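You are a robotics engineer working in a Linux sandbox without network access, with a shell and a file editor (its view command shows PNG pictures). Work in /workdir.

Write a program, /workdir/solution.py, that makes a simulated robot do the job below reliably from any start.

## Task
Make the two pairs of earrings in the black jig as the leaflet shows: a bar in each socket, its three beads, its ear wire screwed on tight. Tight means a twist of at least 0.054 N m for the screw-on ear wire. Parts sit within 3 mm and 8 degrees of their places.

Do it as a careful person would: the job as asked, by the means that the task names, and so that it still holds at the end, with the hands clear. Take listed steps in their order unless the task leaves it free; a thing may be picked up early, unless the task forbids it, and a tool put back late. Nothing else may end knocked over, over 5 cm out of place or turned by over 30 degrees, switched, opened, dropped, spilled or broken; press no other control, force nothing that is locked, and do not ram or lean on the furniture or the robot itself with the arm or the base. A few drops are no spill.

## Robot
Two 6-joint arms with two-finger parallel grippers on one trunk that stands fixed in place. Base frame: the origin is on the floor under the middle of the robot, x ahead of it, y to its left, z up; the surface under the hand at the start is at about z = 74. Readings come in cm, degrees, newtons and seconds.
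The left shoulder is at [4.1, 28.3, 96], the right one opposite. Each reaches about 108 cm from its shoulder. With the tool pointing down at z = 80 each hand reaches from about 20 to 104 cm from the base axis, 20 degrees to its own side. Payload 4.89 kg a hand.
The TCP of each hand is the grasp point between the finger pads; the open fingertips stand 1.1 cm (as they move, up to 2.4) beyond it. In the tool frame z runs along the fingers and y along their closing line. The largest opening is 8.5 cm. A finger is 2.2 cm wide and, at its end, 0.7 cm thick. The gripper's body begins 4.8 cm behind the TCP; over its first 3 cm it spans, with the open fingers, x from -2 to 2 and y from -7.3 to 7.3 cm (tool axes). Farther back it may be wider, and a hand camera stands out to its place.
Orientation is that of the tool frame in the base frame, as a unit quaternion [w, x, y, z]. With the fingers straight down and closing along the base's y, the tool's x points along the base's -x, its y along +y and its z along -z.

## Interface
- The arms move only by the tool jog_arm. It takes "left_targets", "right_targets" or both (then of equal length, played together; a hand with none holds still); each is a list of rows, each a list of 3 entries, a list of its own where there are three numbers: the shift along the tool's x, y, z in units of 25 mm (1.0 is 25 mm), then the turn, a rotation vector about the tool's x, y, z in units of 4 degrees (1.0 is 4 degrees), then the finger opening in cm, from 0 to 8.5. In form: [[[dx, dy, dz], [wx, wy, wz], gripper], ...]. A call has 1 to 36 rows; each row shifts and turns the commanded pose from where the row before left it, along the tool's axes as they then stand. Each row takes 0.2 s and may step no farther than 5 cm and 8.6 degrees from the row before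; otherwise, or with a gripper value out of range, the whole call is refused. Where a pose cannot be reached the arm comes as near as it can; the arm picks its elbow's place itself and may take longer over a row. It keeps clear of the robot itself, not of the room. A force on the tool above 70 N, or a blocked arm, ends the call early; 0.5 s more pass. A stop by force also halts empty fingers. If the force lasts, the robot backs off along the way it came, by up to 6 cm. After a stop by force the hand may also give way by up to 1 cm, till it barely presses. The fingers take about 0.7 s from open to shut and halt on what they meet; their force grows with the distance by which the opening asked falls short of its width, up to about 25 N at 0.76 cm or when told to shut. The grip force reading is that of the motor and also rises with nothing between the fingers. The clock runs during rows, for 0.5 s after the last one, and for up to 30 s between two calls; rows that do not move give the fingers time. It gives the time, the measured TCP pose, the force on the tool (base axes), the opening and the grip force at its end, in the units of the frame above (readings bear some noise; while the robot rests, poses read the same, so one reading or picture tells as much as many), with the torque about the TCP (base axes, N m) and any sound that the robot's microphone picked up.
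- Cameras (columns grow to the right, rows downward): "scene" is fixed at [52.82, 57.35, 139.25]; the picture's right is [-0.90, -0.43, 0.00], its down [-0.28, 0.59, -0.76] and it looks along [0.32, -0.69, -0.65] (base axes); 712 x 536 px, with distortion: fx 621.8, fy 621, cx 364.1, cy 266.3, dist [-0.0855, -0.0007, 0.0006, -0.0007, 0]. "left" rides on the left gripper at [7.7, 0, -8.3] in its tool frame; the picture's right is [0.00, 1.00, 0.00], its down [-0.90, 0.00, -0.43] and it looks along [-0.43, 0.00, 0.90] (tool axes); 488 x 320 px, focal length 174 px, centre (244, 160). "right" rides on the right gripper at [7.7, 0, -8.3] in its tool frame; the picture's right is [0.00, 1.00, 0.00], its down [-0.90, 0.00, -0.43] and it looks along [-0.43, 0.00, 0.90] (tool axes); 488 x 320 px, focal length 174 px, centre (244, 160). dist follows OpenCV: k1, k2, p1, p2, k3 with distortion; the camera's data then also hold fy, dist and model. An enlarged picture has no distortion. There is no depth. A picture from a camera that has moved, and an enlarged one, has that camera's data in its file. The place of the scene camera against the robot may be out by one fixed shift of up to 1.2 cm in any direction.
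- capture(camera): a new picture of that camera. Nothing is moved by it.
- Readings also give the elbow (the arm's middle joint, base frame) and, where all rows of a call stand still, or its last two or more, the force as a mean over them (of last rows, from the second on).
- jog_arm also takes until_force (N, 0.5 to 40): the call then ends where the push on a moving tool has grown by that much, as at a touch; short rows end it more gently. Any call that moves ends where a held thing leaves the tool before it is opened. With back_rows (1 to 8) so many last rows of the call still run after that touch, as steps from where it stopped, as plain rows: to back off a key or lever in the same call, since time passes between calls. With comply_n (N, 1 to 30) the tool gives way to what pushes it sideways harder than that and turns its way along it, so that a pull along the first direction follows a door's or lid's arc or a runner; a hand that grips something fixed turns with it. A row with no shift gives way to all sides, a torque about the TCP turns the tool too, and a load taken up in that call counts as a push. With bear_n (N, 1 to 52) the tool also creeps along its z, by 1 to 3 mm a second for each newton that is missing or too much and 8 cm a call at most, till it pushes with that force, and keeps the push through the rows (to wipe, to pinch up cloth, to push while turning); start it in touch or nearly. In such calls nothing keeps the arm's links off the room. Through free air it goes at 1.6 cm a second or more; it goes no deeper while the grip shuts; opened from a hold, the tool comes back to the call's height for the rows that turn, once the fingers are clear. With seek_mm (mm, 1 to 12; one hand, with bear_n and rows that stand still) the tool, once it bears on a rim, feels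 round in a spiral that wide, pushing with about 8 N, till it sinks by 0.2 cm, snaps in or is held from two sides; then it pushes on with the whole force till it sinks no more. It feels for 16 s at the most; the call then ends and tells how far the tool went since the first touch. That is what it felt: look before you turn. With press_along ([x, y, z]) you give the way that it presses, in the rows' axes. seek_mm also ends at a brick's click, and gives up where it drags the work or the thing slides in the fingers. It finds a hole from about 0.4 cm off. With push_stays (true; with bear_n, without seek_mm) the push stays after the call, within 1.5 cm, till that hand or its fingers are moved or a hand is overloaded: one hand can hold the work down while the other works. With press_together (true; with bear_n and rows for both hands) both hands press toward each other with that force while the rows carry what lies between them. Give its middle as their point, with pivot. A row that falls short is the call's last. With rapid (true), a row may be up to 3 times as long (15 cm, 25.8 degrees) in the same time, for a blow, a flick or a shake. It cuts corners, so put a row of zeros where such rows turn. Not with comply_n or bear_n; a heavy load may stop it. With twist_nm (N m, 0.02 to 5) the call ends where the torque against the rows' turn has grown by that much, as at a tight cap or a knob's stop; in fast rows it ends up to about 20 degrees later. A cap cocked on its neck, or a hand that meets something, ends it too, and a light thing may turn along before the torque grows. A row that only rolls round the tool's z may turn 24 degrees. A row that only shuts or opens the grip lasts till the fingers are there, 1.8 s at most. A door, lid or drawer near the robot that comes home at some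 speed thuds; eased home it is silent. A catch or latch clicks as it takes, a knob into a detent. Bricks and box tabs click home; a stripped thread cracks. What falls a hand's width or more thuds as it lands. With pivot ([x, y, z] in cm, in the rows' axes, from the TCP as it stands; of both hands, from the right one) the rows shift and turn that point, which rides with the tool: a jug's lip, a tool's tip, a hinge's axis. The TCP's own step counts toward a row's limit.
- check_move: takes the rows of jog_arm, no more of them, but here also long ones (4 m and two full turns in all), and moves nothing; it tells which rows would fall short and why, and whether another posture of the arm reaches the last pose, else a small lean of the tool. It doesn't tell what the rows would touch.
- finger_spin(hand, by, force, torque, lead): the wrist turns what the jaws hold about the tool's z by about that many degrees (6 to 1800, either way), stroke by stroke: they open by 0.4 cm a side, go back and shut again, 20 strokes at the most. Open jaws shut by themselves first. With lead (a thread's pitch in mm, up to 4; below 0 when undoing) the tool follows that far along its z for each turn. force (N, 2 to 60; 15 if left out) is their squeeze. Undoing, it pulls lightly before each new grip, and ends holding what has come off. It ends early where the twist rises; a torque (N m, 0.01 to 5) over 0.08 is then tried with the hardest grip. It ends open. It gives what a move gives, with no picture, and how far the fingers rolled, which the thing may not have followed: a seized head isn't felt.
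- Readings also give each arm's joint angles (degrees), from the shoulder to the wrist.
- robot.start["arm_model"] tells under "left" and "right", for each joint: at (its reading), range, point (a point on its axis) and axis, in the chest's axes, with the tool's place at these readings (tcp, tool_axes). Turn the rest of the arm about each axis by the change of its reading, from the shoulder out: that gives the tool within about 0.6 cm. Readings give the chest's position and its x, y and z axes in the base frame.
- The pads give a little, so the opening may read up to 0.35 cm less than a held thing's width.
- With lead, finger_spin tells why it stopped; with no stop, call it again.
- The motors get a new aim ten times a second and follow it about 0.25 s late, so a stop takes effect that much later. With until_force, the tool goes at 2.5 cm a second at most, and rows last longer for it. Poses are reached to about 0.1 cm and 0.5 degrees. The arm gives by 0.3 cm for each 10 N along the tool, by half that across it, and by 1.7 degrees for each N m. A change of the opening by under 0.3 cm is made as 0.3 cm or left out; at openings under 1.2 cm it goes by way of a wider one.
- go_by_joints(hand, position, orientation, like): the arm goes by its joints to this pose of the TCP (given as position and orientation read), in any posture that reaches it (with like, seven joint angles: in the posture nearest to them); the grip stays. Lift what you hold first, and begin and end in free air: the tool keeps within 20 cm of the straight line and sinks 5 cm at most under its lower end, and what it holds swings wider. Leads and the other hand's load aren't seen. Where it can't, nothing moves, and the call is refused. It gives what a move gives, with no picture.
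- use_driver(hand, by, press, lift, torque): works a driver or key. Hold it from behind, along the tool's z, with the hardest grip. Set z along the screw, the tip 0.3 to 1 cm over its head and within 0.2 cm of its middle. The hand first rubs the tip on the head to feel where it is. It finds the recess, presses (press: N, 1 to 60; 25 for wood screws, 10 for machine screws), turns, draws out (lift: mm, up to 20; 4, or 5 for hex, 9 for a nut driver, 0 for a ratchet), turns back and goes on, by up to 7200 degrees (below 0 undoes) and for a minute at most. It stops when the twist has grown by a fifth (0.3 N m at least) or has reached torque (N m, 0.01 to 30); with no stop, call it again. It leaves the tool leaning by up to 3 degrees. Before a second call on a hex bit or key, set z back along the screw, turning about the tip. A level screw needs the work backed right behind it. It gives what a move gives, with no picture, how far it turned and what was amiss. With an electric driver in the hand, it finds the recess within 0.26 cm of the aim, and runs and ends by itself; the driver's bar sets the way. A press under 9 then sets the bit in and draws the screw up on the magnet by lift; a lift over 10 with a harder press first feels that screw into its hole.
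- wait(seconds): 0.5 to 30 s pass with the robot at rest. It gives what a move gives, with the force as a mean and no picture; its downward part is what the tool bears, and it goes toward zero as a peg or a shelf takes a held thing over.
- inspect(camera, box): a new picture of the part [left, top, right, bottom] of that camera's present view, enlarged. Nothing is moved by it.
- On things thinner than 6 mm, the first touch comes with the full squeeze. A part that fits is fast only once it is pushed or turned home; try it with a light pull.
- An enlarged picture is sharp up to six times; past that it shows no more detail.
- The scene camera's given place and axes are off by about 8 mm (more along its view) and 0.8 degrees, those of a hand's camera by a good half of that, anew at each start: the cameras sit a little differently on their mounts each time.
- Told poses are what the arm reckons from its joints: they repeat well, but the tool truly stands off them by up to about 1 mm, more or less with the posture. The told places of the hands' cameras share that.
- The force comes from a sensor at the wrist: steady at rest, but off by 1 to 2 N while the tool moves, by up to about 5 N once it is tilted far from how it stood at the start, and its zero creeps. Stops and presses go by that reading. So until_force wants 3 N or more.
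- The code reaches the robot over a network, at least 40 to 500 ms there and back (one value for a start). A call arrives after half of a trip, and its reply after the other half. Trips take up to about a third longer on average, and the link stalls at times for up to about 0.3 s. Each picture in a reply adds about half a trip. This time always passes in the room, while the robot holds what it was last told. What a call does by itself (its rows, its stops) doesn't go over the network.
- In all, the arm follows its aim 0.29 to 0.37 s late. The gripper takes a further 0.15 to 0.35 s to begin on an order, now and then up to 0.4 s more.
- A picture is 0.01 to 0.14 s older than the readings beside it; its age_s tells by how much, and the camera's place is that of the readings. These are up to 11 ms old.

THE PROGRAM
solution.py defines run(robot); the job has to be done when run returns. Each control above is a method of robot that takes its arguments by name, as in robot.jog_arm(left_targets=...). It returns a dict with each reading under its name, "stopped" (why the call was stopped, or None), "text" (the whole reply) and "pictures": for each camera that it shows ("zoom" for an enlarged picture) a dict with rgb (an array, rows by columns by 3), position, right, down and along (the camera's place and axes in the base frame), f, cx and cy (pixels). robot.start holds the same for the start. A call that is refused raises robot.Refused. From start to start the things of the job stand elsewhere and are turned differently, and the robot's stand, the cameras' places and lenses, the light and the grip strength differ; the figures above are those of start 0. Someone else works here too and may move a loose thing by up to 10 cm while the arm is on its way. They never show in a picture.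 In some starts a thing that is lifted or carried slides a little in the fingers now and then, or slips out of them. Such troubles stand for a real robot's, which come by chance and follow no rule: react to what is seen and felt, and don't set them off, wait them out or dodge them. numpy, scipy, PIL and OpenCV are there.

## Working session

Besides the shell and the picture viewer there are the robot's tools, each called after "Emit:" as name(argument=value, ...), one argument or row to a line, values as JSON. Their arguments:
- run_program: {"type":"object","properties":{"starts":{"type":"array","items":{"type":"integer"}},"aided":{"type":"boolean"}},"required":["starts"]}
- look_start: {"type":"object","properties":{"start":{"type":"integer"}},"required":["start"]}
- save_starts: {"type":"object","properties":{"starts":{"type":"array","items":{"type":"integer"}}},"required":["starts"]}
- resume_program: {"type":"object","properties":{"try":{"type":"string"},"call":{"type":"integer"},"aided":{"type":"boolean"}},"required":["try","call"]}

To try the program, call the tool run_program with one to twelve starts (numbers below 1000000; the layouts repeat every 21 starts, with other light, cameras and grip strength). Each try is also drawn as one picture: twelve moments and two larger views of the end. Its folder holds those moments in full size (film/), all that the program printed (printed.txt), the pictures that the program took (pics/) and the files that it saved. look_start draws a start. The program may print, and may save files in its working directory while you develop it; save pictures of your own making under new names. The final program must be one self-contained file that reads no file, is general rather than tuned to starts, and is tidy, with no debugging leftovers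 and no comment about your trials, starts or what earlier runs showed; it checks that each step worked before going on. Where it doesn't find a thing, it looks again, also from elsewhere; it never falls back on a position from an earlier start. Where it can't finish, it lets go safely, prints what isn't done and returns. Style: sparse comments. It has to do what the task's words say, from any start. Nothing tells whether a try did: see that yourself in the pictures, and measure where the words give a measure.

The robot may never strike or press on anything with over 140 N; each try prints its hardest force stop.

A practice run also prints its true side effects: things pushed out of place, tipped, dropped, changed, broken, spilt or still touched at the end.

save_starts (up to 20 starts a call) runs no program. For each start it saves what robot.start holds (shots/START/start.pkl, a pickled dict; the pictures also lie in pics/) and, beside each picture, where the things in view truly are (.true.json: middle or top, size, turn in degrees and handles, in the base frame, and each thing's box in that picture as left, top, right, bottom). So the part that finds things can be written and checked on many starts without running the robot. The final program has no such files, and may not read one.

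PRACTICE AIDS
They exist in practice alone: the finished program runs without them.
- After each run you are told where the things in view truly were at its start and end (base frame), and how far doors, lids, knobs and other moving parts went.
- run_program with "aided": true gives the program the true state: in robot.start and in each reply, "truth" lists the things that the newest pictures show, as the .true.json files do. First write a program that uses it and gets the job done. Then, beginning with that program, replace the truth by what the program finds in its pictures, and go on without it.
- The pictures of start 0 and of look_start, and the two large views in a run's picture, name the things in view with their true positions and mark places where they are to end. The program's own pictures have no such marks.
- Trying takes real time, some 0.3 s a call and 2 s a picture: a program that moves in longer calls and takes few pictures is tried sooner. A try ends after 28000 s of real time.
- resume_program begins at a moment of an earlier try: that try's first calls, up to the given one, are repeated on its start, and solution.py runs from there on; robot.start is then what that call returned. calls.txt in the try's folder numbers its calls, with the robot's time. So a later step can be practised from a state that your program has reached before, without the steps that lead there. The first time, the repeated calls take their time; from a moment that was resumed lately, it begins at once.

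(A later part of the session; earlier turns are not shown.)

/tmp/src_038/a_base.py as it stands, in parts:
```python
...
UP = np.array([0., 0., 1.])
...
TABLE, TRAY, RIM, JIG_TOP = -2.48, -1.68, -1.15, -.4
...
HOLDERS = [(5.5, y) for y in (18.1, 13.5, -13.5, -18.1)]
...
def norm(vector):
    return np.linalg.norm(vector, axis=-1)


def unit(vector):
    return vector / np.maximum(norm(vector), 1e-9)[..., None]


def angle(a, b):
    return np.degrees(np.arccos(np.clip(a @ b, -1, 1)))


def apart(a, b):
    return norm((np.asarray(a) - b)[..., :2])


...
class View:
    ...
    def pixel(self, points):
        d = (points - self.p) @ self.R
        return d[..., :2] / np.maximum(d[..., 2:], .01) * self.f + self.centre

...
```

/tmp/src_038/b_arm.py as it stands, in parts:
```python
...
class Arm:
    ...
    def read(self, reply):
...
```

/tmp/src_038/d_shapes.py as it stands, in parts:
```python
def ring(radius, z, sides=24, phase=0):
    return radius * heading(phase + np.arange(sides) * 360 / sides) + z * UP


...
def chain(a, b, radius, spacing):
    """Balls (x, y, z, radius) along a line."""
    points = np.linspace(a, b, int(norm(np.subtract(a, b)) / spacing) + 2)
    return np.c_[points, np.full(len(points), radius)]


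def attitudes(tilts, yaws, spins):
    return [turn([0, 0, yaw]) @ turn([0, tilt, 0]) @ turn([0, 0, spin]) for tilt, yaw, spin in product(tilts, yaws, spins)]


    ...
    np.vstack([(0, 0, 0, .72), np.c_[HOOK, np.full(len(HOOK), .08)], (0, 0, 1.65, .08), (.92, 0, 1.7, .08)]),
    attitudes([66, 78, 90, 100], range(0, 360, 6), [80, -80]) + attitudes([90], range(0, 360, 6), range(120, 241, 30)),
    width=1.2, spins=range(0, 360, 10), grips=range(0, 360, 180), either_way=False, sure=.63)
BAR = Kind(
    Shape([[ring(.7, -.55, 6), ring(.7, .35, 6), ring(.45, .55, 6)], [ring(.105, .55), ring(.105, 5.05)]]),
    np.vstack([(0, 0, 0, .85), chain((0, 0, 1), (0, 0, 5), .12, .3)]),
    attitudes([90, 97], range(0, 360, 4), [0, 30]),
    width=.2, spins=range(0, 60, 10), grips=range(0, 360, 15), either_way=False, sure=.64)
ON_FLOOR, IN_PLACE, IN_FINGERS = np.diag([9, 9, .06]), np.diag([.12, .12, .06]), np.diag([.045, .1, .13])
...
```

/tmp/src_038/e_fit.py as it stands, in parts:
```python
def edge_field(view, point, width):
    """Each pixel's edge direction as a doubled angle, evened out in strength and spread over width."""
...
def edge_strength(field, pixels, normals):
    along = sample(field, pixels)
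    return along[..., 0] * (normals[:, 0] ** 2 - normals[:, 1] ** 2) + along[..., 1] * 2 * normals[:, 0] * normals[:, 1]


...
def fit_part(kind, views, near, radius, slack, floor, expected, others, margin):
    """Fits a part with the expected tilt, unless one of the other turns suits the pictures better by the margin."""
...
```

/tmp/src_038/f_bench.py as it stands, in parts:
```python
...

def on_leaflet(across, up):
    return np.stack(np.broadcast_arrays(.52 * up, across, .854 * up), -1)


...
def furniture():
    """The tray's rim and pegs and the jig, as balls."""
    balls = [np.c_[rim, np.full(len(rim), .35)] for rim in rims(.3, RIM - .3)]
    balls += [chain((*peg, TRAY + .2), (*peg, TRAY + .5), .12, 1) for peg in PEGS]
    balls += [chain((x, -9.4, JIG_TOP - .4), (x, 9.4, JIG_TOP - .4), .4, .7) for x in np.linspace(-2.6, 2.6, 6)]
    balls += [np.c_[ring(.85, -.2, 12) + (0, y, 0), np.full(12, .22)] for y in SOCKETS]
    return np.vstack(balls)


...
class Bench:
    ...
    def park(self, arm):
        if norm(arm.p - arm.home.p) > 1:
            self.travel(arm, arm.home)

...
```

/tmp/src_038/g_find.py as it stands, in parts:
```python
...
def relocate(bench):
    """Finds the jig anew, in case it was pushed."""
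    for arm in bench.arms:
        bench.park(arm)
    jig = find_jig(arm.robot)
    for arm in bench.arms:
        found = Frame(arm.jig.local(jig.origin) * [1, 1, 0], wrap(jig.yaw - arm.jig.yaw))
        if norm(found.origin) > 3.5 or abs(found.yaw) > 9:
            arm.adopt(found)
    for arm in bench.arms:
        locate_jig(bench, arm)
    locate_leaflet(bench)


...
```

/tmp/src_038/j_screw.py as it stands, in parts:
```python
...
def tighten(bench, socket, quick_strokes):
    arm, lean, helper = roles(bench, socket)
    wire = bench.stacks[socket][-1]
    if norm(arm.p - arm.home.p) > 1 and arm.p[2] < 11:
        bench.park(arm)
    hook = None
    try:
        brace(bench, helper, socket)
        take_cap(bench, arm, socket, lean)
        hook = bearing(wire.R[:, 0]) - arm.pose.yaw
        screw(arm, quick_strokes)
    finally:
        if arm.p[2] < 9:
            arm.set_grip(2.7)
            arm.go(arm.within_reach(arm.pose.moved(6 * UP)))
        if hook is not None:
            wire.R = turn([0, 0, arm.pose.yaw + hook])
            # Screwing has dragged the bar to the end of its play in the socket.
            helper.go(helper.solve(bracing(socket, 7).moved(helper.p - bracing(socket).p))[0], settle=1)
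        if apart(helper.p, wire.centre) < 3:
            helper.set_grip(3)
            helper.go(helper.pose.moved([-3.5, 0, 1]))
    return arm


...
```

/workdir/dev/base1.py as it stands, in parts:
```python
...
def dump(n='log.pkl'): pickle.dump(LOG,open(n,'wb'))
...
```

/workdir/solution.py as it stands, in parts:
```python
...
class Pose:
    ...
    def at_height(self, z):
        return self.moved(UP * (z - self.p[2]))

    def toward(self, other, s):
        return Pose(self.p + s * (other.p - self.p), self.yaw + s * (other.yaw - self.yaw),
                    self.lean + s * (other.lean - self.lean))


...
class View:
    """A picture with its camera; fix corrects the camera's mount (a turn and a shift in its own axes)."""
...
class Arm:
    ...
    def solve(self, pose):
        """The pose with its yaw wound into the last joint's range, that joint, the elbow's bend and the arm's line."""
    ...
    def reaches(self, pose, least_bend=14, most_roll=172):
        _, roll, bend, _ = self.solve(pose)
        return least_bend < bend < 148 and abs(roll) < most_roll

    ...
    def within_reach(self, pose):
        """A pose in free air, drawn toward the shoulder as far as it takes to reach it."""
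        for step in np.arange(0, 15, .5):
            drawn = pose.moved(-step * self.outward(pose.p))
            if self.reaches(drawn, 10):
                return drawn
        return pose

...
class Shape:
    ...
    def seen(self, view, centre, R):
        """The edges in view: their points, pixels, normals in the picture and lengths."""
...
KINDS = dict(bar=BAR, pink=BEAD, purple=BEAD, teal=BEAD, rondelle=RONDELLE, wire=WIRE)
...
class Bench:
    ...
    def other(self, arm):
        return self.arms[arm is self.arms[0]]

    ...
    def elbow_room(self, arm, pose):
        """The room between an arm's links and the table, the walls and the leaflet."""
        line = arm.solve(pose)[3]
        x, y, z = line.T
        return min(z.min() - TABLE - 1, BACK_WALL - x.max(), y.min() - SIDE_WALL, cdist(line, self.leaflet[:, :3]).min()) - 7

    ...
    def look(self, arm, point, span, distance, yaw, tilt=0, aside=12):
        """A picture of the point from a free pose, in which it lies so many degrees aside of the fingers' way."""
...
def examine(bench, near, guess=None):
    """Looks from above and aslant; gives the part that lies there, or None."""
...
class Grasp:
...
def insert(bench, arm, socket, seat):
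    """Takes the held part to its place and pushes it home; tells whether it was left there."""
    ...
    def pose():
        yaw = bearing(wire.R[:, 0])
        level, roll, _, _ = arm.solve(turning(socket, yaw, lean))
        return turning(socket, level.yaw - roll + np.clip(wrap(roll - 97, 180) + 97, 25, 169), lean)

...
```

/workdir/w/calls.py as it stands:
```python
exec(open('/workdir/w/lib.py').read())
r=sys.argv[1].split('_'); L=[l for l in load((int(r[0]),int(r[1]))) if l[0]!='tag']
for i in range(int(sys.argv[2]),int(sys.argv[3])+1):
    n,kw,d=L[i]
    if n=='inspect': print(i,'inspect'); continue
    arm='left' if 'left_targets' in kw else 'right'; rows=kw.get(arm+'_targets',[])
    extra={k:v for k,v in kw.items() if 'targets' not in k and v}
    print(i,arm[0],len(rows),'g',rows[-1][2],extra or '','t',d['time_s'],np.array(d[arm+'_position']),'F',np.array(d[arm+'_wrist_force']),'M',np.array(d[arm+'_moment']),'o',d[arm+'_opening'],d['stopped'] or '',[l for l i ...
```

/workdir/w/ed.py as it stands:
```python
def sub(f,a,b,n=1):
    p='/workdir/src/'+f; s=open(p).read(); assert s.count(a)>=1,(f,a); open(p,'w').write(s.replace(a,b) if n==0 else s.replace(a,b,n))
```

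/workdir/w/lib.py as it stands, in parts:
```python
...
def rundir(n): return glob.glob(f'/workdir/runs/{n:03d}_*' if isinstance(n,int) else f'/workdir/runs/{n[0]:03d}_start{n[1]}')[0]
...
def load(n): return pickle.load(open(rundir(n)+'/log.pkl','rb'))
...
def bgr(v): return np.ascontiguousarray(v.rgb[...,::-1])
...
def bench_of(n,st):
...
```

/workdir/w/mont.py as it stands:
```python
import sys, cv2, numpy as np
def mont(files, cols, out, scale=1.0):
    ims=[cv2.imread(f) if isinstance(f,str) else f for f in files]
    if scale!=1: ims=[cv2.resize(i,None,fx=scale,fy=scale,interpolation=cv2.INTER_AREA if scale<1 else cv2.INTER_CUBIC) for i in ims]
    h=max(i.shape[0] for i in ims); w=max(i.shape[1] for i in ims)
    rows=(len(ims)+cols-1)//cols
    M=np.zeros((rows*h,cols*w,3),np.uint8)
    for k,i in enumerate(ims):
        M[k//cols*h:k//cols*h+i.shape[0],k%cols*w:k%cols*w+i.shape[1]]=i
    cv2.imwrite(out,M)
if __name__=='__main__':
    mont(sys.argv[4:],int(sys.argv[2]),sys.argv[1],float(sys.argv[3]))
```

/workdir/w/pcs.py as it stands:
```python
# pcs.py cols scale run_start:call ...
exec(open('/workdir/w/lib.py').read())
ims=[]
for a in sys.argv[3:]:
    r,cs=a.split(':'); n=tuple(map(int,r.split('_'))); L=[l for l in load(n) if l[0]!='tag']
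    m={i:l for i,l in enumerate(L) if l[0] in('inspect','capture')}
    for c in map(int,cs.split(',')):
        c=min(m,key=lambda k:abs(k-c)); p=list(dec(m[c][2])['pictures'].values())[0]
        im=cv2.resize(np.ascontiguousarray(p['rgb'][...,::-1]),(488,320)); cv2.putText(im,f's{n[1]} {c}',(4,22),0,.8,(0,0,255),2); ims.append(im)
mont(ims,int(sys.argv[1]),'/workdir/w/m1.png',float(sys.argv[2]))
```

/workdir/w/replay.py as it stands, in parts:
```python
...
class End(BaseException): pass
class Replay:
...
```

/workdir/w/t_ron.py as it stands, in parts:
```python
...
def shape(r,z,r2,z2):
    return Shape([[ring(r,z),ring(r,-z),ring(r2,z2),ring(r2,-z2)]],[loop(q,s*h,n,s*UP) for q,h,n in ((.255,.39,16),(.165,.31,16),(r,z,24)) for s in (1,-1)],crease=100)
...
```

```bash
cd /workdir; python3 - <<'E'
import re,glob
for d in sorted(glob.glob('runs/038_*')):
    L=open(d+'/notes.txt').read().splitlines()
    for i,l in enumerate(L):
        if 'LAY DOWN' in l:
            j=i-1
            while ' plan ' not in L[j]: j-=1
            if ' None t' in L[j]: continue
            print(d[9:], ' | '.join(re.sub(r'\s+',' ',x)[:75] for x in L[max(j+2,i-3):i+1] if ' re ' not in x or x is L[i-1]), '||', re.search(r'lies \d+ tilt -?\d+',L[j]).group())
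E
```

```text
start0 194 held 0.77 [ 0.03 -0.03 0.22] [-0.02 -0. ] | 195 re bar 0.81 [ 0.01 -0.01 0. ] 0 | 195 LAY DOWN pink 0 || lies 0 tilt -6
start0 288 held 0.9 [-0.09 0.02 -0.54] [-6.28 0.01] | 289 re pink 0.67 [0.06 0.03 0.01] 0 | 289 LAY DOWN rondelle 0 || lies 0 tilt 0
start13 265 held 0.84 [-0.04 0.12 -0.23] [-0.36 11.06] | 266 re pink 0.69 [ 0.08 -0. 0.01] 0 | 266 LAY DOWN rondelle 0 || lies 0 tilt 0
start13 454 held 0.71 [0.1 0.1 0.61] [-38.39 -1.74] | 455 re pink 0.74 [0.21 0.03 0.03] 0 | 455 LAY DOWN wire 0 || lies 0 tilt 0
start13 674 held 0.84 [-0. -0.07 -0. ] [-2.53 1.91] | 675 re teal 0.69 [ 0.05 -0.09 0.04] 0 | 675 LAY DOWN wire 2 || lies 84 tilt -28
start15 336 held 0.74 [-0.02 -0.15 -0.14] [-4.56 2.48] | 337 re rondelle 0.7 [0.08 0.01 0.01] 0 | 337 LAY DOWN pink 0 || lies 0 tilt 0
start15 532 held 0.85 [ 0.03 -0.1 0.18] [-0. 0.07] | 533 re pink 0.72 [-0.01 -0.01 -0.01] 0 | 533 LAY DOWN wire 1 || lies 88 tilt -36
start16 246 held 0.77 [-0.03 -0.07 -0.2 ] [-0.04 -0. ] | 247 re bar 0.75 [-0.01 0.02 -0. ] 0 | 247 LAY DOWN pink 0 || lies 0 tilt 0
start16 359 held 0.91 [-0.03 -0.11 -0.21] [ 0.18 -13.97] | 360 re pink 0.62 [0.09 0.02 0.01] 0 | 360 LAY DOWN rondelle 1 || lies 0 tilt 0
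start16 589 held 0.81 [-0.02 -0.15 -0.13] [-0.01 0.02] | 590 re pink 0.69 [ 0.01 0.07 -0.01] 0 | 590 LAY DOWN wire 1 || lies 86 tilt -36
start16 689 held 0.83 [0.06 0.08 0.35] [ 0.03 -0.02] | 690 re teal 0.7 [-0.01 -0.03 -0.03] 0 | 690 LAY DOWN wire 2 || lies 90 tilt -36
start16 806 held 0.84 [-0.04 -0.16 -0.31] [0.38 3.22] | 807 re teal 0.7 [0.03 0.09 0.01] 0 | 807 LAY DOWN wire 3 || lies 88 tilt -36
start20 182 held 0.71 [ 0.04 -0.01 0.22] [-0.01 -0. ] | 183 re bar 0.77 [ 0.05 0.05 -0. ] 0 | 183 LAY DOWN pink 0 || lies 0 tilt 0
start20 360 held 0.72 [0.04 0.08 0.23] [ 0. -0.03] | 361 re rondelle 0.58 [-0.01 0.06 -0.02] 0 | 361 LAY DOWN pink 0 || lies 55 tilt 0
start23 276 held 0.93 [-0.03 -0.07 -0.2 ] [ 0.8 -10.8] | 277 re pink 0.65 [0.03 0.1 0. ] 0 | 277 LAY DOWN rondelle 1 || lies 0 tilt 0
start23 435 held 0.73 [ 0.04 -0.05 0.22] [ 0.03 -0.01] | 436 re rondelle 0.65 [-0.02 0.07 -0.01] 0 | 436 LAY DOWN pink 1 || lies 55 tilt -12
start23 453 held 0.75 [ 0.03 -0.08 0.19] [0. 0.01] | 454 re rondelle 0.66 [-0.03 0.06 -0.02] 0 | 454 LAY DOWN pink 1 || lies 55 tilt -12
start23 471 held 0.76 [ 0.04 -0.04 0.22] [ 0.02 -0. ] | 472 re rondelle 0.61 [-0.02 0.05 -0.01] 0 | 472 LAY DOWN pink 1 || lies 55 tilt -12
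start23 489 held 0.73 [ 0.04 -0.04 0.22] [0.03 0.02] | 490 re rondelle 0.68 [-0.01 0.08 -0.01] 0 | 490 LAY DOWN pink 1 || lies 55 tilt -12
start23 564 held 0.32 [ 0.18 -0.6 0.97] [-11.58 9.4 ] | 565 re rondelle 0.73 [0.01 0.01 0. ] 0 | 565 LAY DOWN teal 3 || lies 0 tilt 0
start23 906 held 0.78 [ 0.03 -0.1 0.19] [0.02 0.11] | 907 re teal 0.74 [-0.04 -0.01 -0.04] 0 | 907 LAY DOWN wire 3 || lies 88 tilt -36
start26 234 held 0.74 [-0.04 0.05 -0.25] [ 4.45 -3.59] | 235 re bar 0.75 [-0.01 -0.01 -0. ] 0 | 235 LAY DOWN purple 2 || lies 0 tilt 0
start31 555 held 0.72 [ 0.11 -0.08 0.67] [-5.14 0.1 ] | 556 re teal 0.76 [0.04 0.05 0.01] 0 | 556 LAY DOWN wire 2 || lies 0 tilt 0
```

```bash
cd /workdir; python3 - <<'E'
import re,glob
for d in sorted(glob.glob('runs/038_*')):
    L=open(d+'/notes.txt').read().splitlines()
    for i,l in enumerate(L):
        if 'TROUBLE' in l or 'LEFT' in l:
            print(d[9:]); 
            for x in L[i-5:i+3]: print('    ',re.sub(r'\s+',' ',x)[:190])
E
```

```text
start12
     685 tight 14 14 0.17 1.25 t 1463.9
     691 re wire 0.8 [ 0.02 0.04 -0. ] 0
     691 plan wire 3 right [ -2.74 -19.81 -1.07] lies 86 tilt -28 [-0.5 0. 2.18] 2.5 4.9 (-25, 58) t 1471.8
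     694 re wire 0.76 [-0.02 -0.05 -0. ] 0
     697 grip wire right 1.44 [-0.05 0.03 0. ]
     699 TROUBLE wire 3 <run_path>.Trouble: the fingers did not close on the wire None 2.52
     703 ex wire 0.77 [ -2.77 -19.75 -1.12] 88
     703 plan wire 3 right [ -2.77 -19.75 -1.12] lies 88 tilt -36 [-0.8 -0. 2.06] 2.5 5.0 (-11, 52) t 1497.0
start16
     149 re bar 0.72 [-0.02 -0.03 -0. ] 0
     153 ex bar 0.75 [ 5.43 -18.15 -1.13] 0
     153 plan bar 3 right [ 5.43 -18.15 -1.13] lies 0 tilt 0 [-0. 0. 4.78] 1.5 1.0 (15, 0) t 188.1
     155 re bar 0.77 [-0. 0.01 -0. ] 0
     159 grip bar right 0.2 [ 0.02 -0.03 -0.03]
     160 TROUBLE bar 3 <run_path>.Trouble: the hand was stopped on its way stopped in row 1 (right hand): the held thing left the tool; the commanded pose is now the measured one 0.0
     165 ex bar 0.59 [ 5.36 -18.23 -1.39] 0
     165 ex rondelle 0.64 [ 5.43 -18.23 -1.25] 27
start20
     205 push pink True -0.2 [-0. 0.01] [-0.12 -2.2 2. ]
     208 re pink 0.73 [ 0.02 0.11 -0.01] 0
     212 ex pink 0.75 [-1.27 14.31 -0.87] 0
     212 plan pink 1 left [-1.27 14.31 -0.87] lies 0 tilt 0 [0. 0. 1.78] 2.8 0.9 (-46, 0) t 295.0
     214 re pink 0.08 [ 0.2 -0.26 0.05] 0
     214 TROUBLE pink 1 <run_path>.Trouble: the pink is not where it was None 2.81
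     218 ex rondelle 0.06 [-0.51 14.39 -1.25] 0
     218 ex wire 0.12 [-0.58 13.93 -1.31] 0
start23
     370 LAY DOWN pink 1
     379 ex pink 0.76 [-9.6 0.11 -0.95] 55
     379 plan pink 1 right [-9.6 0.11 -0.95] lies 55 tilt -12 [-0. -0. 2.06] 2.8 2.5 (22, 43) t 568.3
     381 re pink 0.73 [ 0.01 0. -0. ] 0
     386 grip pink right 1.48 [ 0.03 -0.09 0.03]
     388 TROUBLE pink 1 <run_path>.Trouble: the hand was stopped on its way stopped in row 20 (right hand): the held thing left the tool; the commanded pose is now the measured one 0.0
     393 ex rondelle 0.11 [-10.1 1.42 -1.28] 0
     393 ex wire 0.25 [-10.88 -0.25 -1.07] 92
start23
     514 re pink 0.7 [-0.02 0.05 -0.01] 0
     519 ex teal 0.72 [-14.61 -25.39 -0.88] 0
     519 plan teal 2 right [-14.61 -25.39 -0.88] lies 0 tilt 0 [0.8 0. 2.18] 2.4 2.4 (22, 0) t 835.8
     521 re teal 0.79 [-0. -0.01 -0. ] 0
     524 grip teal right 1.48 [ 0.01 -0.03 -0.05]
     526 TROUBLE teal 2 <run_path>.Trouble: the hand was stopped on its way stopped in row 9 (right hand): the held thing left the tool; the commanded pose is now the measured one 0.0
     531 ex rondelle 0.39 [-14.45 -26.56 -1.19] 92
     531 ex wire 0.45 [-15.26 -25.77 -1.28] 88
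start23
     679 re wire 0.78 [-0.11 0.05 -0.01] 0
     684 ex wire 0.78 [-9.72 -0.11 -1.11] 87
     684 plan wire 1 left [-9.72 -0.11 -1.11] lies 87 tilt -36 [-0.8 0. 2.06] 2.5 4.4 (-18, 51) t 1155.4
     687 re wire 0.89 [ 0.04 -0.07 0. ] 0
     690 grip wire left 1.18 [ 0.06 -0.01 -0.01]
     692 TROUBLE wire 1 <run_path>.Trouble: the hand was stopped on its way stopped in row 21 (left hand): the held thing left the tool; the commanded pose is now the measured one 0.0
     693 plan wire 1 left [-13.3 -4.1 -1.12] lies 88 tilt -36 [-0.8 0. 2.06] 2.5 4.3 (-14, 52) t 1181.8
     695 re wire 0.87 [ 0.06 -0.05 0. ] 0
start23
     767 twist 0.26 1.22 -105 None
     767 tight 13 193 0.26 1.22 t 1360.0
     773 re wire 0.78 [-0. 0.1 -0.01] 0
     773 plan wire 2 right [-11.25 -12.99 -1.13] lies 96 tilt -45 [-0.8 -0. 2.06] 2.5 4.7 (18, 51) t 1366.6
     776 re wire 0.28 [-0.25 0.38 -0. ] 0
     776 TROUBLE wire 2 <run_path>.Trouble: the wire is not where it was None 2.47
     780 ex wire 0.19 [ -9.93 -13.11 -1.19] 0
     780 ex rondelle 0.17 [ -9.92 -13.06 -1.28] 0
start26
     151 re bar 0.77 [-0.01 0. -0. ] 0
     155 ex bar 0.78 [ 5.5 -18.09 -1.13] 0
     155 plan bar 3 right [ 5.5 -18.09 -1.13] lies 0 tilt 0 [-0. -0. 4.78] 1.5 0.9 (0, 0) t 203.2
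     157 re bar 0.8 [0.02 0.01 0. ] 0
     160 grip bar right 0.2 [ 0.03 -0.03 -0.01]
     161 TROUBLE bar 3 <run_path>.Trouble: the hand was stopped on its way stopped in row 2 (right hand): the held thing left the tool; the commanded pose is now the measured one 0.0
     166 ex bar 0.65 [ 5.47 -18.1 -1.38] 0
     166 plan bar 3 right [ 5.47 -18.1 -1.38] lies 0 tilt 0 [-0. 0. 4.78] 1.5 1.0 (15, 0) t 218.1
start27
     114 re bar 0.77 [-0.01 0.01 -0. ] 0
     118 ex bar 0.75 [ 5.49 13.52 -1.12] 0
     118 plan bar 1 left [ 5.49 13.52 -1.12] lies 0 tilt 0 [-0.01 -0.01 4.78] 1.5 1.0 (-15, 0) t 188.4
     120 re bar 0.81 [-0.03 -0. -0. ] 0
     123 grip bar left 0.21 [-0.01 -0.04 0.03]
     125 TROUBLE bar 1 <run_path>.Trouble: the hand was stopped on its way stopped in row 1 (left hand): the held thing left the tool; the commanded pose is now the measured one 0.0
     130 ex bar 0.61 [ 5.44 13.6 -1.34] 0
     130 ex rondelle 0.51 [ 5.62 13.67 -1.31] 0
start3
     413 re pink 0.67 [ 0.01 0.06 -0.01] 0
     416 push True 0.17 [0.7 1.3 1.6]
     416 push True 0.17 [0.7 1.3 1.6]
     416 push wire True 0.17 [ 0.04 -0.04] [0.7 1.3 1.6]
     421 re wire 0.71 [ 0.1 -0.02 0.06] 0
     421 TROUBLE tighten 0 n.py", line 721, in travel
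      raise Trouble('the hand has no clear way')
     <run_path>.Trouble: the hand has no clear way
```

```bash
cd /workdir; awk '$1>=160 && $1<=240' runs/038_start16/notes.txt | cut -c1-130 | head -50; awk '$1>=405 && $1<=450' runs/038_start3/notes.txt | cut -c1-150; python3 w/pcs.py 3 .9 38_16:163,165,169 38_26:164,166,168
```

```text
160 TROUBLE bar 3 <run_path>.Trouble: the hand was stopped on its way stopped in row 1 (right hand): the held thing left the tool;
165   ex bar 0.59 [  5.36 -18.23  -1.39] 0
165   ex rondelle 0.64 [  5.43 -18.23  -1.25] 27
165   ex wire 0.51 [  5.31 -18.05  -1.13] 0
169   ex bar 0.59 [  5.36 -18.12  -1.13] 0
169   ex rondelle 0.48 [  5.33 -17.99  -1.4 ] 0
169   ex wire 0.39 [  5.25 -18.41  -1.3 ] 0
203   ex rondelle 0.54 [  5.3  -18.24  -1.16] 0
203   ex wire 0.49 [  5.27 -18.08  -1.09] 0
203   ex bar 0.8 [  5.38 -18.16  -1.11] 0
203 spot [  5.  -17.6] None bar
207   ex rondelle 0.72 [  5.41 -13.61  -1.38] 0
207   ex wire 0.55 [  5.43 -13.55  -1.42] 0
211   ex rondelle 0.68 [  5.61 -13.62  -1.55] 0
211   ex wire 0.45 [  5.62 -13.64  -1.49] 0
211 spot [  5.9 -13.7] None None
215   ex rondelle 0.72 [  5.52 -13.5   -1.4 ] 21
215   ex wire 0.5 [  5.55 -13.49  -1.38] 0
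219   ex rondelle 0.7 [  5.52 -13.44  -1.34] 21
219   ex wire 0.37 [  5.52 -13.66  -1.43] 0
219 spot [  4.8 -13. ] None None
219 plan bar 3 right [  5.38 -18.16  -1.11] lies 0 tilt 0 [-0.01  0.01  4.78] 1.5 1.1 (30, 0) t 277.0
221   re bar 0.78 [ 0.01  0.04 -0.  ] 0
224 grip bar right 0.2 [ 0.04 -0.03 -0.01]
227   re bar 0.64 [-0.01  0.04  0.03] 0
227 held 0.64 [-0.01  0.04 -0.03] [0.03 0.32]
228   socket 0.53 [-0.02 -0.01 -0.  ]
230   push True 0.07 [0.7 0.1 0. ]
230   push True 0.07 [0.7 0.1 0. ]
230 push bar True 0.07 [-0.03  0.04] [0.7 0.1 0. ]
233   re bar 0.71 [-0.04 -0.02 -0.01] 0
238   ex pink 0.73 [-3.28 24.   -0.89] 0
238 plan pink 0 left [-3.28 24.   -0.89] lies 0 tilt 0 [0.   0.   1.78] 2.8 1.3 (-46, 0) t 307.9
240   re pink 0.8 [0.01 0.01 0.  ] 0
409 grip wire left 1.19 [ 0.06 -0.09 -0.02]
412   re wire 0.88 [0.02 0.12 0.01] 7
412 held 0.88 [-0.    0.12 -0.02] [ 3.99 -3.01]
413   re pink 0.67 [ 0.01  0.06 -0.01] 0
416   push True 0.17 [0.7 1.3 1.6]
416   push True 0.17 [0.7 1.3 1.6]
416 push wire True 0.17 [ 0.04 -0.04] [0.7 1.3 1.6]
421   re wire 0.71 [ 0.1  -0.02  0.06] 0
421 TROUBLE tighten 0 n.py", line 721, in travel
430 leaflet [16.6  -5.2  -2.48] -5.599999999999998 0.92
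431   re wire 0.72 [-0.04  0.05  0.  ] 0
433   re pink 0.68 [-0.    0.03 -0.01] 0
435 brace right 1.48 [ 1.8  -1.11  0.1 ] 21.4 22
437   re wire 0.75 [-0.11  0.02  0.01] 0
441   stroke 0 True 0.01 -0.03 1.19 [ 1.8 -0.3 -1.4]
444   stroke 1 True 0.08 -0.09 1.19 [ 0.2 -0.7 -0.8]
447   stroke 2 True 0.08 -0.08 1.15 [ 1.  -0.4 -0.7]
450   stroke 3 True 0.06 -0.07 1.15 [ 0.7 -0.7 -0.1]
```

View /workdir/w/m1.png

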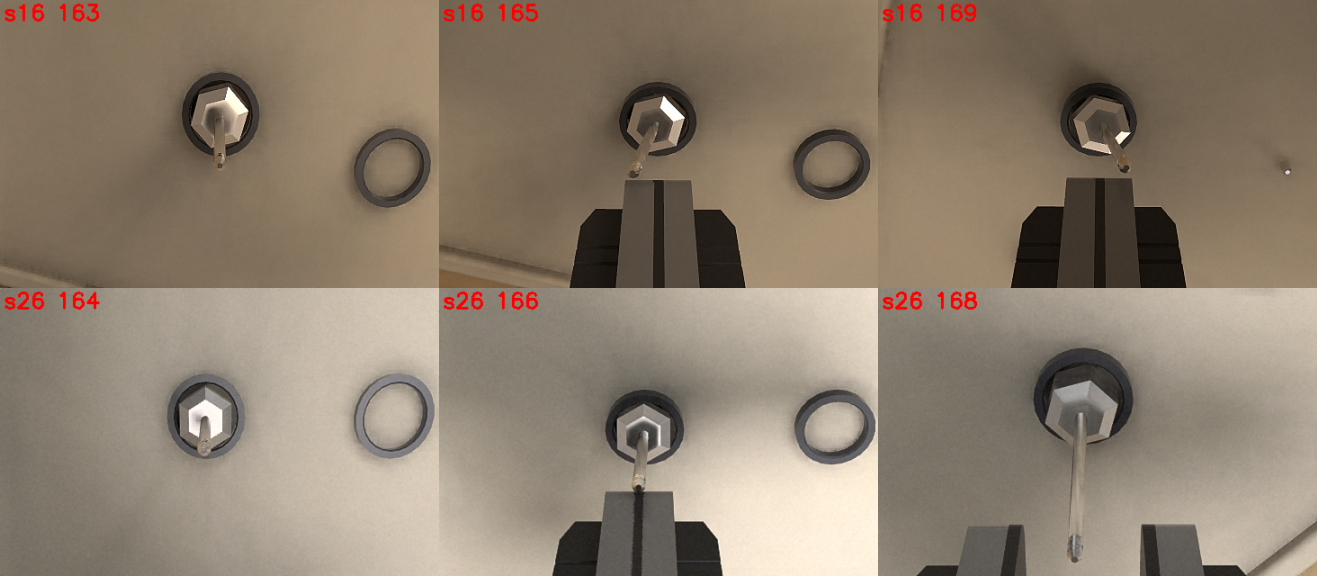

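```bash
cd /workdir; cat w/mkex.py; cat w/replay.py | head -60; cat w/states.py; ls w | tr '\n' ' '
```

```text
# collects the silver examine views of a run into w/ex<run>.pkl
exec(open('/workdir/w/lib.py').read())
out=[]; run=int(sys.argv[1])
for s in map(int,sys.argv[2:]):
    i=-1; cal={}; pics=[]; done=-1
    for name,kw,d in load((run,s)):
        if name!='tag':
            i+=1
            if name=='inspect': pics.append((i,kw['camera'],d['pictures']['zoom'],{k:v for k,v in last.items() if k.startswith(kw['camera'])}))
            else: last=d
        elif 'origin' in kw: cal[d[1]]=(kw['origin'],kw['yaw'],kw['fix'])
        elif d[0]=='  ex' and d[1] in SILVER:
            if done!=i: out.append(dict(s=s,call=i,pics=pics[-2:],cal=cal[pics[-1][1]],res=[])); done=i
            out[-1]['res'].append(d[1:])
pickle.dump(out,open(f'/workdir/w/ex{run}.pkl','wb')); print(len(out))
import pickle,sys,glob,cv2,numpy as np,os
def rundir(n): return glob.glob(f'/workdir/runs/{n:03d}_*' if isinstance(n,int) else f'/workdir/runs/{n[0]:03d}_start{n[1]}')[0]
class End(BaseException): pass
class Replay:
    class Refused(Exception): pass
    def __init__(s,n):
        s.log=[l for l in pickle.load(open(rundir(n)+'/log.pkl','rb')) if l[0]!='tag']; s.i=1; s.start=s.dec(s.log[0][2])
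    def dec(s,reply):
        d=dict(reply); d['pictures']={k:dict(p,rgb=cv2.imdecode(p['rgb'],1)) for k,p in reply['pictures'].items()}; return d
    def tag(s,*a,**k): pass
    def __getattr__(s,name):
        def call(**kw):
            if s.i>=len(s.log) or s.log[s.i][0]!=name: raise End(f'call {s.i} {name}')
            s.i+=1; s.last=s.dec(s.log[s.i-1][2]); return s.last
        return call
def replay(n,src=None):
    g={}; f=src or rundir(n)+'/solution.py'
    exec(compile(open(f).read(),f,'exec'),g); np.set_printoptions(precision=2,suppress=True,linewidth=200)
    r=Replay(n); g['REC']=r
    try: g.get('_run',g['run'])(r)
    except BaseException as e:
        tb=e.__traceback__; fr=[]
        while tb: fr.append(tb.tb_frame); tb=tb.tb_next
        print('END',repr(e),r.i); return g,{f.f_code.co_name:f.f_locals for f in fr}
    return g,{}
import sys,pickle,io,contextlib; sys.path.insert(0,'/workdir/w')
import replay as rp
def state(b):
    P=lambda p:p and (p.name,p.centre.tolist(),p.R.tolist(),p.seen)
    return dict(arms=[(a.jig.origin.tolist(),float(a.jig.yaw),a.fix.tolist(),float(a.grip),P(a.load)) for a in b.arms],loose=[P(p) for p in b.loose],stacks=[[P(p) for p in s] for s in b.stacks],tight=sorted(b.tight))
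for a in sys.argv[1:]:
    r=tuple(map(int,a.split('_'))); g={}; f=rp.rundir(r)+'/solution.py'
    exec(compile(open(f).read(),f,'exec'),g); R=rp.Replay(r); g['REC']=R; out=[]
    plan=g['plan']
    def spy(bench,part,socket,tried):
        out.append(dict(state(bench),call=R.i-1,part=bench.loose.index(part),socket=socket)); return plan(bench,part,socket,tried)
    g['plan']=spy
    with contextlib.redirect_stdout(io.StringIO()):
        try: g['_run'](R)
        except BaseException as e: pass
    pickle.dump(out,open(rp.rundir(r)+'/states.pkl','wb')); print(a,len(out),R.i,len(R.log),flush=True)
cal.py cal2.py cal4.pkl calls.py ed.py ex32.pkl geo.py geo2.py geo3.py geo4.py lib.py m1.png m2.png mkex.py mkres.py mont.py pc.py pcs.py replay.py shapeopt.py show.py showfit.py stat.py states.py t_col.py t_ex.py t_ex2.py t_feel.py t_held.py t_held2.py t_held3.py t_held4.py t_jig.py t_jig2.py t_loc.py t_pinch.py t_plan.py t_rand.py t_ron.py truth.py 
```

```bash
cd /workdir; cat > w/mkex2.py <<'E'
# mkex2.py 38_1 ... : records every examine call (state, near, guess, views) into the run's exams.pkl
import sys,pickle,io,contextlib,cv2,numpy as np; sys.path.insert(0,'/workdir/w')
import replay as rp
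def state(b):
    P=lambda p:p and (p.name,p.centre.tolist(),p.R.tolist(),p.seen)
    return dict(arms=[(a.jig.origin.tolist(),float(a.jig.yaw),a.fix.tolist(),float(a.grip),P(a.load)) for a in b.arms],loose=[P(p) for p in b.loose],stacks=[[P(p) for p in s] for s in b.stacks],tight=sorted(b.tight))
for a in sys.argv[1:]:
    r=tuple(map(int,a.split('_'))); g={}; f=rp.rundir(r)+'/solution.py'
    exec(compile(open(f).read(),f,'exec'),g); R=rp.Replay(r); g['REC']=R; out=[]
    ex=g['examine']
    def spy(bench,near,guess=None):
        rec=dict(state(bench),call=R.i-1,near=np.array(near),guess=guess,views=[]); look=bench.look
        def lk(*a,**k):
            v=look(*a,**k)
            rec['views'].append(v and dict(rgb=cv2.imencode('.png',v.rgb)[1],clear=cv2.imencode('.png',v.clear)[1],f=v.f,centre=v.centre,p=v.p,R=v.R,call=R.i-1))
            return v
        bench.look=lk
        try: p=ex(bench,near,guess)
        finally: del bench.look
        rec['got']=p and (p.name,p.centre.copy(),p.R.copy()); out.append(rec); return p
    g['examine']=spy
    with contextlib.redirect_stdout(io.StringIO()):
        try: g['_run'](R)
        except BaseException as e: pass
    pickle.dump(out,open(rp.rundir(r)+'/exams.pkl','wb')); print(a,len(out),R.i,len(R.log),flush=True)
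E
cat >> w/lib.py <<'E'
def exams(n): return pickle.load(open(rundir(n)+'/exams.pkl','rb'))
def mkview(d):
    if not d: return None
    v=View.__new__(View); v.rgb=cv2.imdecode(d['rgb'],1); v.clear=cv2.imdecode(d['clear'],0); v.f,v.centre,v.p,v.R=d['f'],d['centre'],d['p'],d['R']; v.call=d['call']
    v.image=cv2.GaussianBlur(v.rgb.astype(np.float32),(0,0),.9); return v
def re_examine(n,e):
    b=bench_of(n,e); vs=[mkview(d) for d in e['views']]; it=iter(vs); b.look=lambda *a,**k: next(it,None)
    return examine(b,e['near'],e['guess']),vs
def overlay(v,p,text='',size=(488,320)):
    im=bgr(v).copy(); im[v.clear==0]//=2
    if p:
        for u in KINDS[p[0]].shape.seen(v,p[1],p[2])[1]: cv2.circle(im,tuple(np.round(u*16).astype(int).tolist()),14,(0,255,0),-1,cv2.LINE_AA,4)
    im=cv2.resize(im,size); cv2.putText(im,text,(4,22),0,.7,(0,0,255),2); return im
E
export OMP_NUM_THREADS=1 OPENBLAS_NUM_THREADS=1
(python3 w/mkex2.py 38_26 38_27 38_3 38_0 38_20 38_22 > w/log1.txt 2>&1 &) ; (python3 w/mkex2.py 38_16 38_15 38_23 38_12 38_13 38_31 > w/log2.txt 2>&1 &); sleep 420; cat w/log1.txt w/log2.txt
```

```text
38_26 23 785 785
38_27 34 460 460
38_3 24 799 799
38_0 22 771 771
38_16 30 900 900
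38_15 62 1174 1174
```

```bash
cd /workdir; cat > w/t1.py <<'E'
exec(open('/workdir/w/lib.py').read())
def note(*a,**k): print(*a)
ims=[]
for n,c in (((38,26),162),((38,16),161),((38,27),126)):
    e=min(exams(n),key=lambda e:abs(e['call']-c)); print(e['call'],e['near'],e['guess'])
    vs=[mkview(d) for d in e['views']][:2]
    f=fit_part(BAR,vs,e['near'],1.4,ON_FLOOR,TRAY,BAR.standing,BAR.lying,.09); print(f[0],f[1])
    g=fit_part(BAR,vs,e['near'],1.4,ON_FLOOR,TRAY,BAR.standing,attitudes([5,10,18],range(0,360,20),range(0,60,15)),.0); print(g[0],g[1],angle(g[2][:,2],UP))
    ims+=[overlay(v,('bar',f[1],f[2])) for v in vs]+[overlay(vs[1],('bar',g[1],g[2]))]
mont(ims,3,'/workdir/w/m1.png',1)
E
python3 w/t1.py
```

```text
162 [  5.52 -18.08  -1.13] bar
0.6512699717539041 [  5.47 -18.1   -1.38]
0.6933662024241172 [  5.49 -18.09  -1.33] 4.413944474845229
161 [  5.42 -18.14  -1.13] bar
0.5908419435559081 [  5.36 -18.23  -1.39]
0.6409057653444028 [  5.4  -18.2   -1.28] 10.311025417327963
126 [ 5.46 13.51 -1.12] bar
0.6075386256564707 [ 5.44 13.6  -1.34]
0.6075386256564707 [ 5.44 13.6  -1.34] 0.14296178491886255
```

View /workdir/w/m1.png

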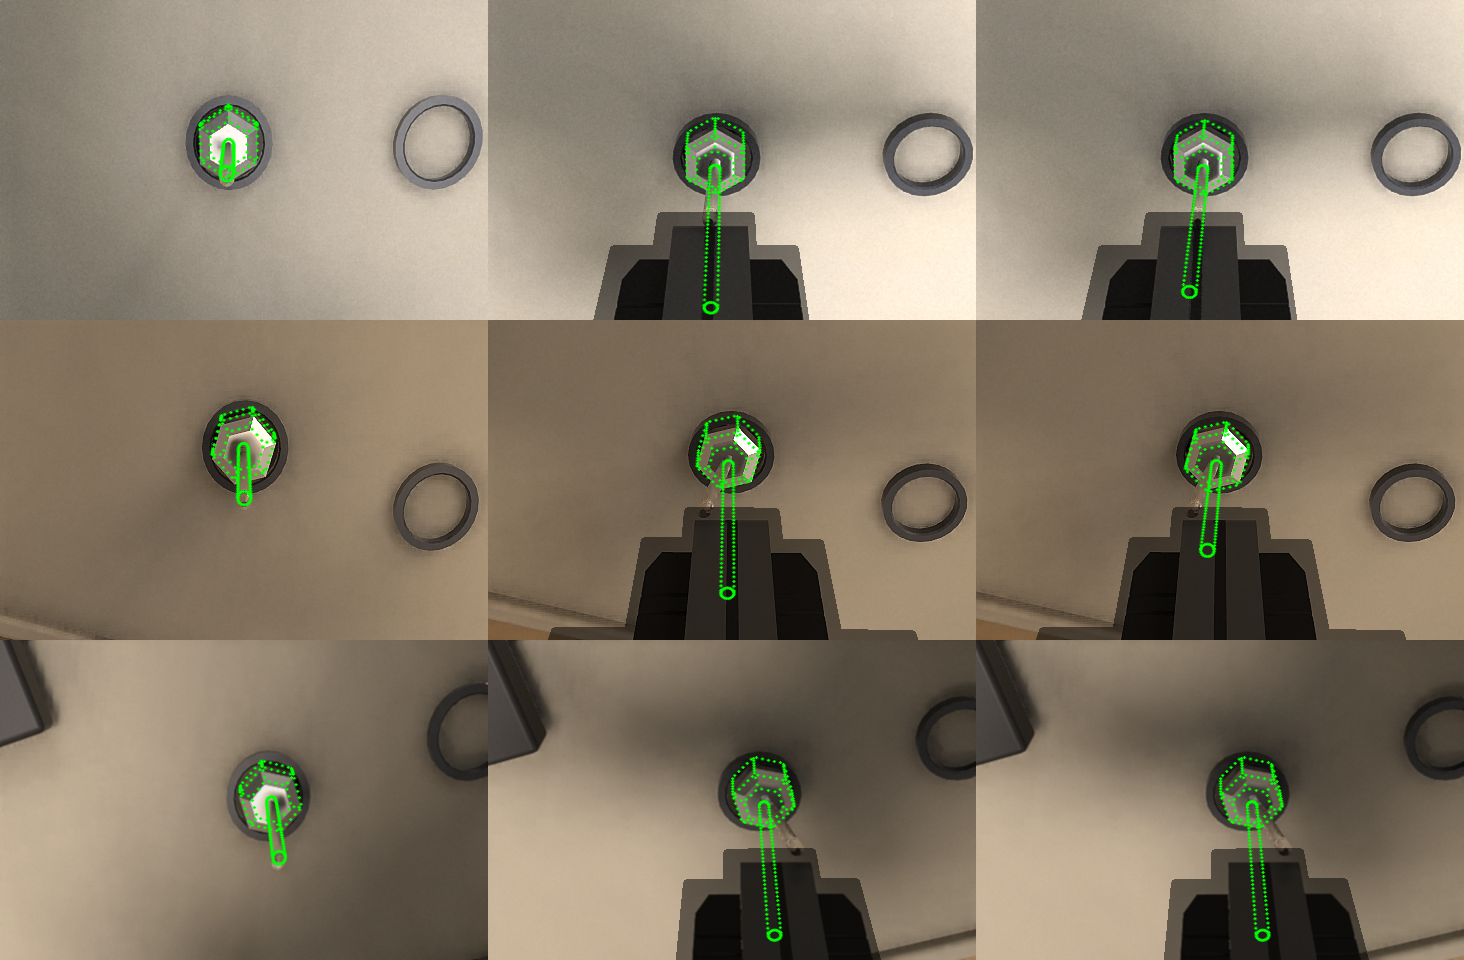

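```bash
cd /workdir; cat w/log1.txt w/log2.txt; cat > w/t2.py <<'E'
exec(open('/workdir/w/lib.py').read())
ims=[]
for n,c in (((38,27),216),((38,27),232),((38,15),835),((38,15),843)):
    e=min(exams(n),key=lambda e:abs(e['call']-c)); vs=[mkview(d) for d in e['views'] if d]
    H=np.array(min(HOLDERS,key=lambda h:apart(e['near'][:2],h)))
    res=[]
    F=[edge_field(v,np.r_[H,TRAY],.015) for v in vs]
    for r,z,dx,dy in product((.76,.8,.84,.98,1.02,1.06),np.arange(-1.6,-.9,.05),np.arange(-.15,.16,.05),np.arange(-.15,.16,.05)):
        P=ring(r,z,40)+np.r_[H+(dx,dy),0]; T=np.roll(P,1,0); sc=0
        for v,f in zip(vs,F):
            u=v.pixel(P); nn=unit(v.pixel(T)-v.pixel(np.roll(P,-1,0)))[:,::-1]*[-1,1]; sc+=edge_strength(f,u,nn).mean()
        res.append((sc/len(vs),r,z,dx,dy))
    res=np.array(res); print(H,len(vs),[res[m][res[m,0].argmax()] for m in (res[:,1]<.9,res[:,1]>.9)])
E
python3 w/t2.py; python3 w/calls.py 38_3 414 424 | cut -c1-220
```

```text
38_26 23 785 785
38_27 34 460 460
38_3 24 799 799
38_0 22 771 771
38_16 30 900 900
38_15 62 1174 1174
38_23 38 999 999
[  5.5 -13.5] 4 [array([ 0.96,  0.76, -1.5 ,  0.1 ,  0.  ]), array([ 1.01,  0.98, -1.55,  0.05,  0.  ])]
[  5.5 -18.1] 4 [array([ 1.08,  0.76, -1.4 ,  0.05,  0.  ]), array([ 0.92,  0.98, -1.5 ,  0.05,  0.  ])]
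[ 5.5 13.5] 4 [array([ 0.94,  0.76, -1.5 ,  0.  ,  0.  ]), array([ 1.07,  0.98, -1.6 ,  0.05,  0.  ])]
[ 5.5 18.1] 4 [array([ 0.97,  0.76, -1.35,  0.  , -0.05]), array([ 1.04,  0.98, -1.6 ,  0.05,  0.  ])]
414 l 2 g 0.0  t 629.3 [82.18  2.06 83.76] F [1.2 0.2 0.3] M [ 0.03  0.15 -0.07] o 1.19  
415 l 2 g 0.0  t 630.5 [82.28  2.14 83.08] F [ 0.7 -0.1  0. ] M [ 0.04  0.07 -0.01] o 1.19  
416 l 14 g 0.0 {'until_force': 4} t 633.3 [82.27  2.09 82.65] F [0.7 1.3 1.6] M [-0.11 -0.01 -0.13] o 1.19 stopped in row 11 (left hand): the force on the tool changed by as much as was asked; the commanded pose now lies
417 l 1 g 1.54  t 634.7 [82.19  2.14 82.63] F [0.2 0.2 0.8] M [ 0.05  0.12 -0.01] o 1.58  
418 l 1 g 1.54  t 635.7 [81.81  2.33 82.64] F [ 0.7  0.6 -0.2] M [-0.01  0.05 -0.07] o 1.58  
419 l 1 g 2.79  t 637.2 [81.81  2.33 82.64] F [1.2 0.5 0. ] M [ 0.01  0.12 -0.08] o 2.81  
420 l 5 g 2.79  t 639.0 [80.76  2.72 87.57] F [1.2 0.5 0.5] M [ 0.01  0.17 -0.11] o 2.81  
421 inspect
422 l 10 g 2.79 {'rapid': True} t 642.3 [ 48.18  35.72 104.24] F [ 0.9 -0.7 -0.5] M [ 0.08  0.14 -0.01] o 2.81  Traceback (most recent call last):
  File "/workdir/w/calls.py", line 8, in <module>
    print(i,arm[0],len(rows),'g',rows[-1][2],extra or '','t',d['time_s'],np.array(d[arm+'_position']),'F',np.array(d[arm+'_wrist_force']),'M',np.array(d[arm+'_moment']),'o',d[arm+'_opening'],d['stopped'] or '',[l for l in d['text'].splitlines() if 'sound' in l.lower() or 'hear' in l.lower()] or '')
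                                 ~~~~^^^^
IndexError: list index out of range
```

```bash
cd /workdir; cat > w/t3.py <<'E'
import sys,io,contextlib; sys.path.insert(0,'/workdir/w')
import replay as rp, numpy as np, pickle
r=(38,3); g={}; f=rp.rundir(r)+'/solution.py'
exec(compile(open(f).read(),f,'exec'),g); R=rp.Replay(r); g['REC']=R
np.set_printoptions(precision=2,suppress=True,linewidth=200)
tr=g['Bench'].travel; out=[]
def spy(self,arm,goal):
    try: return tr(self,arm,goal)
    except g['Trouble'] as e:
        gap=g['gap']; start,goal=arm.pose,arm.solve(goal)[0]; other=self.other(arm)
        balls = np.vstack([self.balls(), g['chain'](other.p - 6 * other.R[:, 2], other.p - 22 * other.R[:, 2], 5, 3)])
        out.append(f'{arm.name} {start.p} {start.yaw} {start.lean} -> {goal.p} {goal.yaw} {goal.lean} jig {arm.jig.origin} {arm.jig.yaw}')
        for rise in (0,3,7,12,18,26):
            level = min(start.p[2], goal.p[2]) + rise
            a, b = (arm.within_reach(pose.at_height(level)) if level > pose.p[2] else pose for pose in (start, goal))
            for u,v in ((start,a),(a,b),(b,goal)):
                W=[u.toward(v,s) for s in np.linspace(0,1,12)]
                out.append(f'{rise} gap {min(gap(p,3,balls) for p in W):.1f} reach {sum(arm.reaches(p,2) for p in W)} elbow {np.array([self.elbow_room(arm,p) for p in W]).round(1)}')
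        raise rp.End()
g['Bench'].travel=spy
with contextlib.redirect_stdout(io.StringIO()):
    try: g['_run'](R)
    except BaseException as e: pass
print('\n'.join(out))
E
python3 w/t3.py; cat w/log1.txt w/log2.txt | wc -l
```

```text
right [-36.61 -30.24  27.38] -0.2667900250452817 [ 0.46  0.11 -0.  ] -> [-4.9   6.6   3.57] -3.552713678800501e-15 [57.  0.  0.] jig [84.26 -5.16 76.48] 0.2667900250452724
0 gap 9.0 reach 12 elbow [17.3 17.3 17.3 17.3 17.3 17.3 17.3 17.3 17.3 17.3 17.3 17.3]
0 gap -1.5 reach 12 elbow [17.3 19.6 22.1 22.6 23.4 24.8 24.5 20.4 16.3 12.   7.6  3.2]
0 gap -1.5 reach 12 elbow [3.2 3.2 3.2 3.2 3.2 3.2 3.2 3.2 3.2 3.2 3.2 3.2]
3 gap 9.0 reach 12 elbow [17.3 17.3 17.3 17.3 17.3 17.3 17.3 17.3 17.3 17.3 17.3 17.3]
3 gap -3.6 reach 12 elbow [17.3 19.6 22.1 22.6 23.3 24.6 26.1 22.3 18.4 14.4 10.4  6.2]
3 gap -3.6 reach 12 elbow [6.2 5.9 5.6 5.4 5.1 4.8 4.5 4.3 4.  3.7 3.4 3.2]
7 gap 9.0 reach 12 elbow [17.3 17.3 17.3 17.3 17.3 17.3 17.3 17.3 17.3 17.3 17.3 17.3]
7 gap -5.0 reach 12 elbow [17.3 19.6 22.1 22.6 23.2 24.3 26.1 24.9 21.4 17.7 14.  10.2]
7 gap -5.0 reach 12 elbow [10.2  9.5  8.9  8.3  7.6  7.   6.4  5.7  5.1  4.4  3.8  3.2]
12 gap 9.0 reach 12 elbow [17.3 17.3 17.3 17.3 17.3 17.3 17.3 17.3 17.3 17.3 17.3 17.3]
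12 gap -5.0 reach 12 elbow [17.3 19.6 22.1 22.5 23.  24.1 25.6 27.6 25.  21.8 18.5 15.2]
12 gap -5.0 reach 12 elbow [15.2 14.1 13.  11.9 10.8  9.7  8.6  7.5  6.4  5.4  4.3  3.2]
18 gap 9.0 reach 12 elbow [17.3 17.3 17.3 17.3 17.3 17.3 17.3 17.3 17.3 17.3 17.3 17.3]
18 gap -3.6 reach 12 elbow [17.3 19.6 22.1 22.5 22.9 23.8 25.1 26.9 29.  26.7 24.  21.2]
18 gap -5.0 reach 12 elbow [21.2 19.5 17.9 16.3 14.6 13.  11.4  9.7  8.1  6.4  4.8  3.2]
26 gap 9.0 reach 12 elbow [17.3 17.3 17.3 17.3 17.3 17.3 17.3 17.3 17.3 17.3 17.3 17.3]
26 gap -0.4 reach 12 elbow [17.3 19.6 22.1 22.4 22.6 23.3 24.4 26.  27.8 30.  31.5 29.2]
26 gap -5.0 reach 12 elbow [29.2 26.8 24.4 22.1 19.7 17.4 15.  12.6 10.3  7.9  5.5  3.2]
10
```

```bash
cd /workdir; python3 - <<'E'
exec(open('/workdir/w/ed.py').read())
sub('d_shapes.py', """    attitudes([66, 78, 90, 100], range(0, 360, 6), [80, -80]) + attitudes([90], range(0, 360, 6), range(120, 241, 30)),
""", """    [R for tilts, spins in (([66, 78, 90, 100], [80, -80]), ([90], [55, -55, *range(120, 241, 30)]), ([72], [0, 28, -28]))
     for R in attitudes(tilts, range(0, 360, 6), spins)],
""")
sub('d_shapes.py', "attitudes([90, 97], range(0, 360, 4), [0, 30]),", "attitudes([90, 97], range(0, 360, 4), [0, 30]) + attitudes([12, 24], range(0, 360, 15), [0, 20, 40]),")
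sub('f_bench.py', '''    """The tray's rim and pegs and the jig, as balls."""''', '''    """The tray's rim, pegs and holders and the jig, as balls."""''')
sub('f_bench.py', """    balls += [chain((x, -9.4,""", """    balls += [np.c_[holder(place), np.full(20, .12)] for place in HOLDERS]
    balls += [chain((x, -9.4,""")
sub('f_bench.py', """def on_leaflet(""", """def holder(place):
    return ring(.87, TRAY + .16, 20) + (*place, 0)


def on_leaflet(""")
sub('j_screw.py', """    if norm(arm.p - arm.home.p) > 1 and arm.p[2] < 11:
        bench.park(arm)
    hook = None
""", """    bench.park(arm)
    hook = None
""")
E
cat w/ed.py; grep -n "def examine" -A32 src/g_find.py | head -5
```

```text
def sub(f,a,b,n=1):
    p='/workdir/src/'+f; s=open(p).read(); assert s.count(a)>=1,(f,a); open(p,'w').write(s.replace(a,b) if n==0 else s.replace(a,b,n))
76:def examine(bench, near, guess=None):
77-    """Looks from above and aslant; gives the part that lies there, or None."""
78-    arm = bench.nearest_arm(near)
79-    ahead = bearing(arm.outward(near))
80-    floors = set(floor_at(near + ring(.8, 0, 4)))
```

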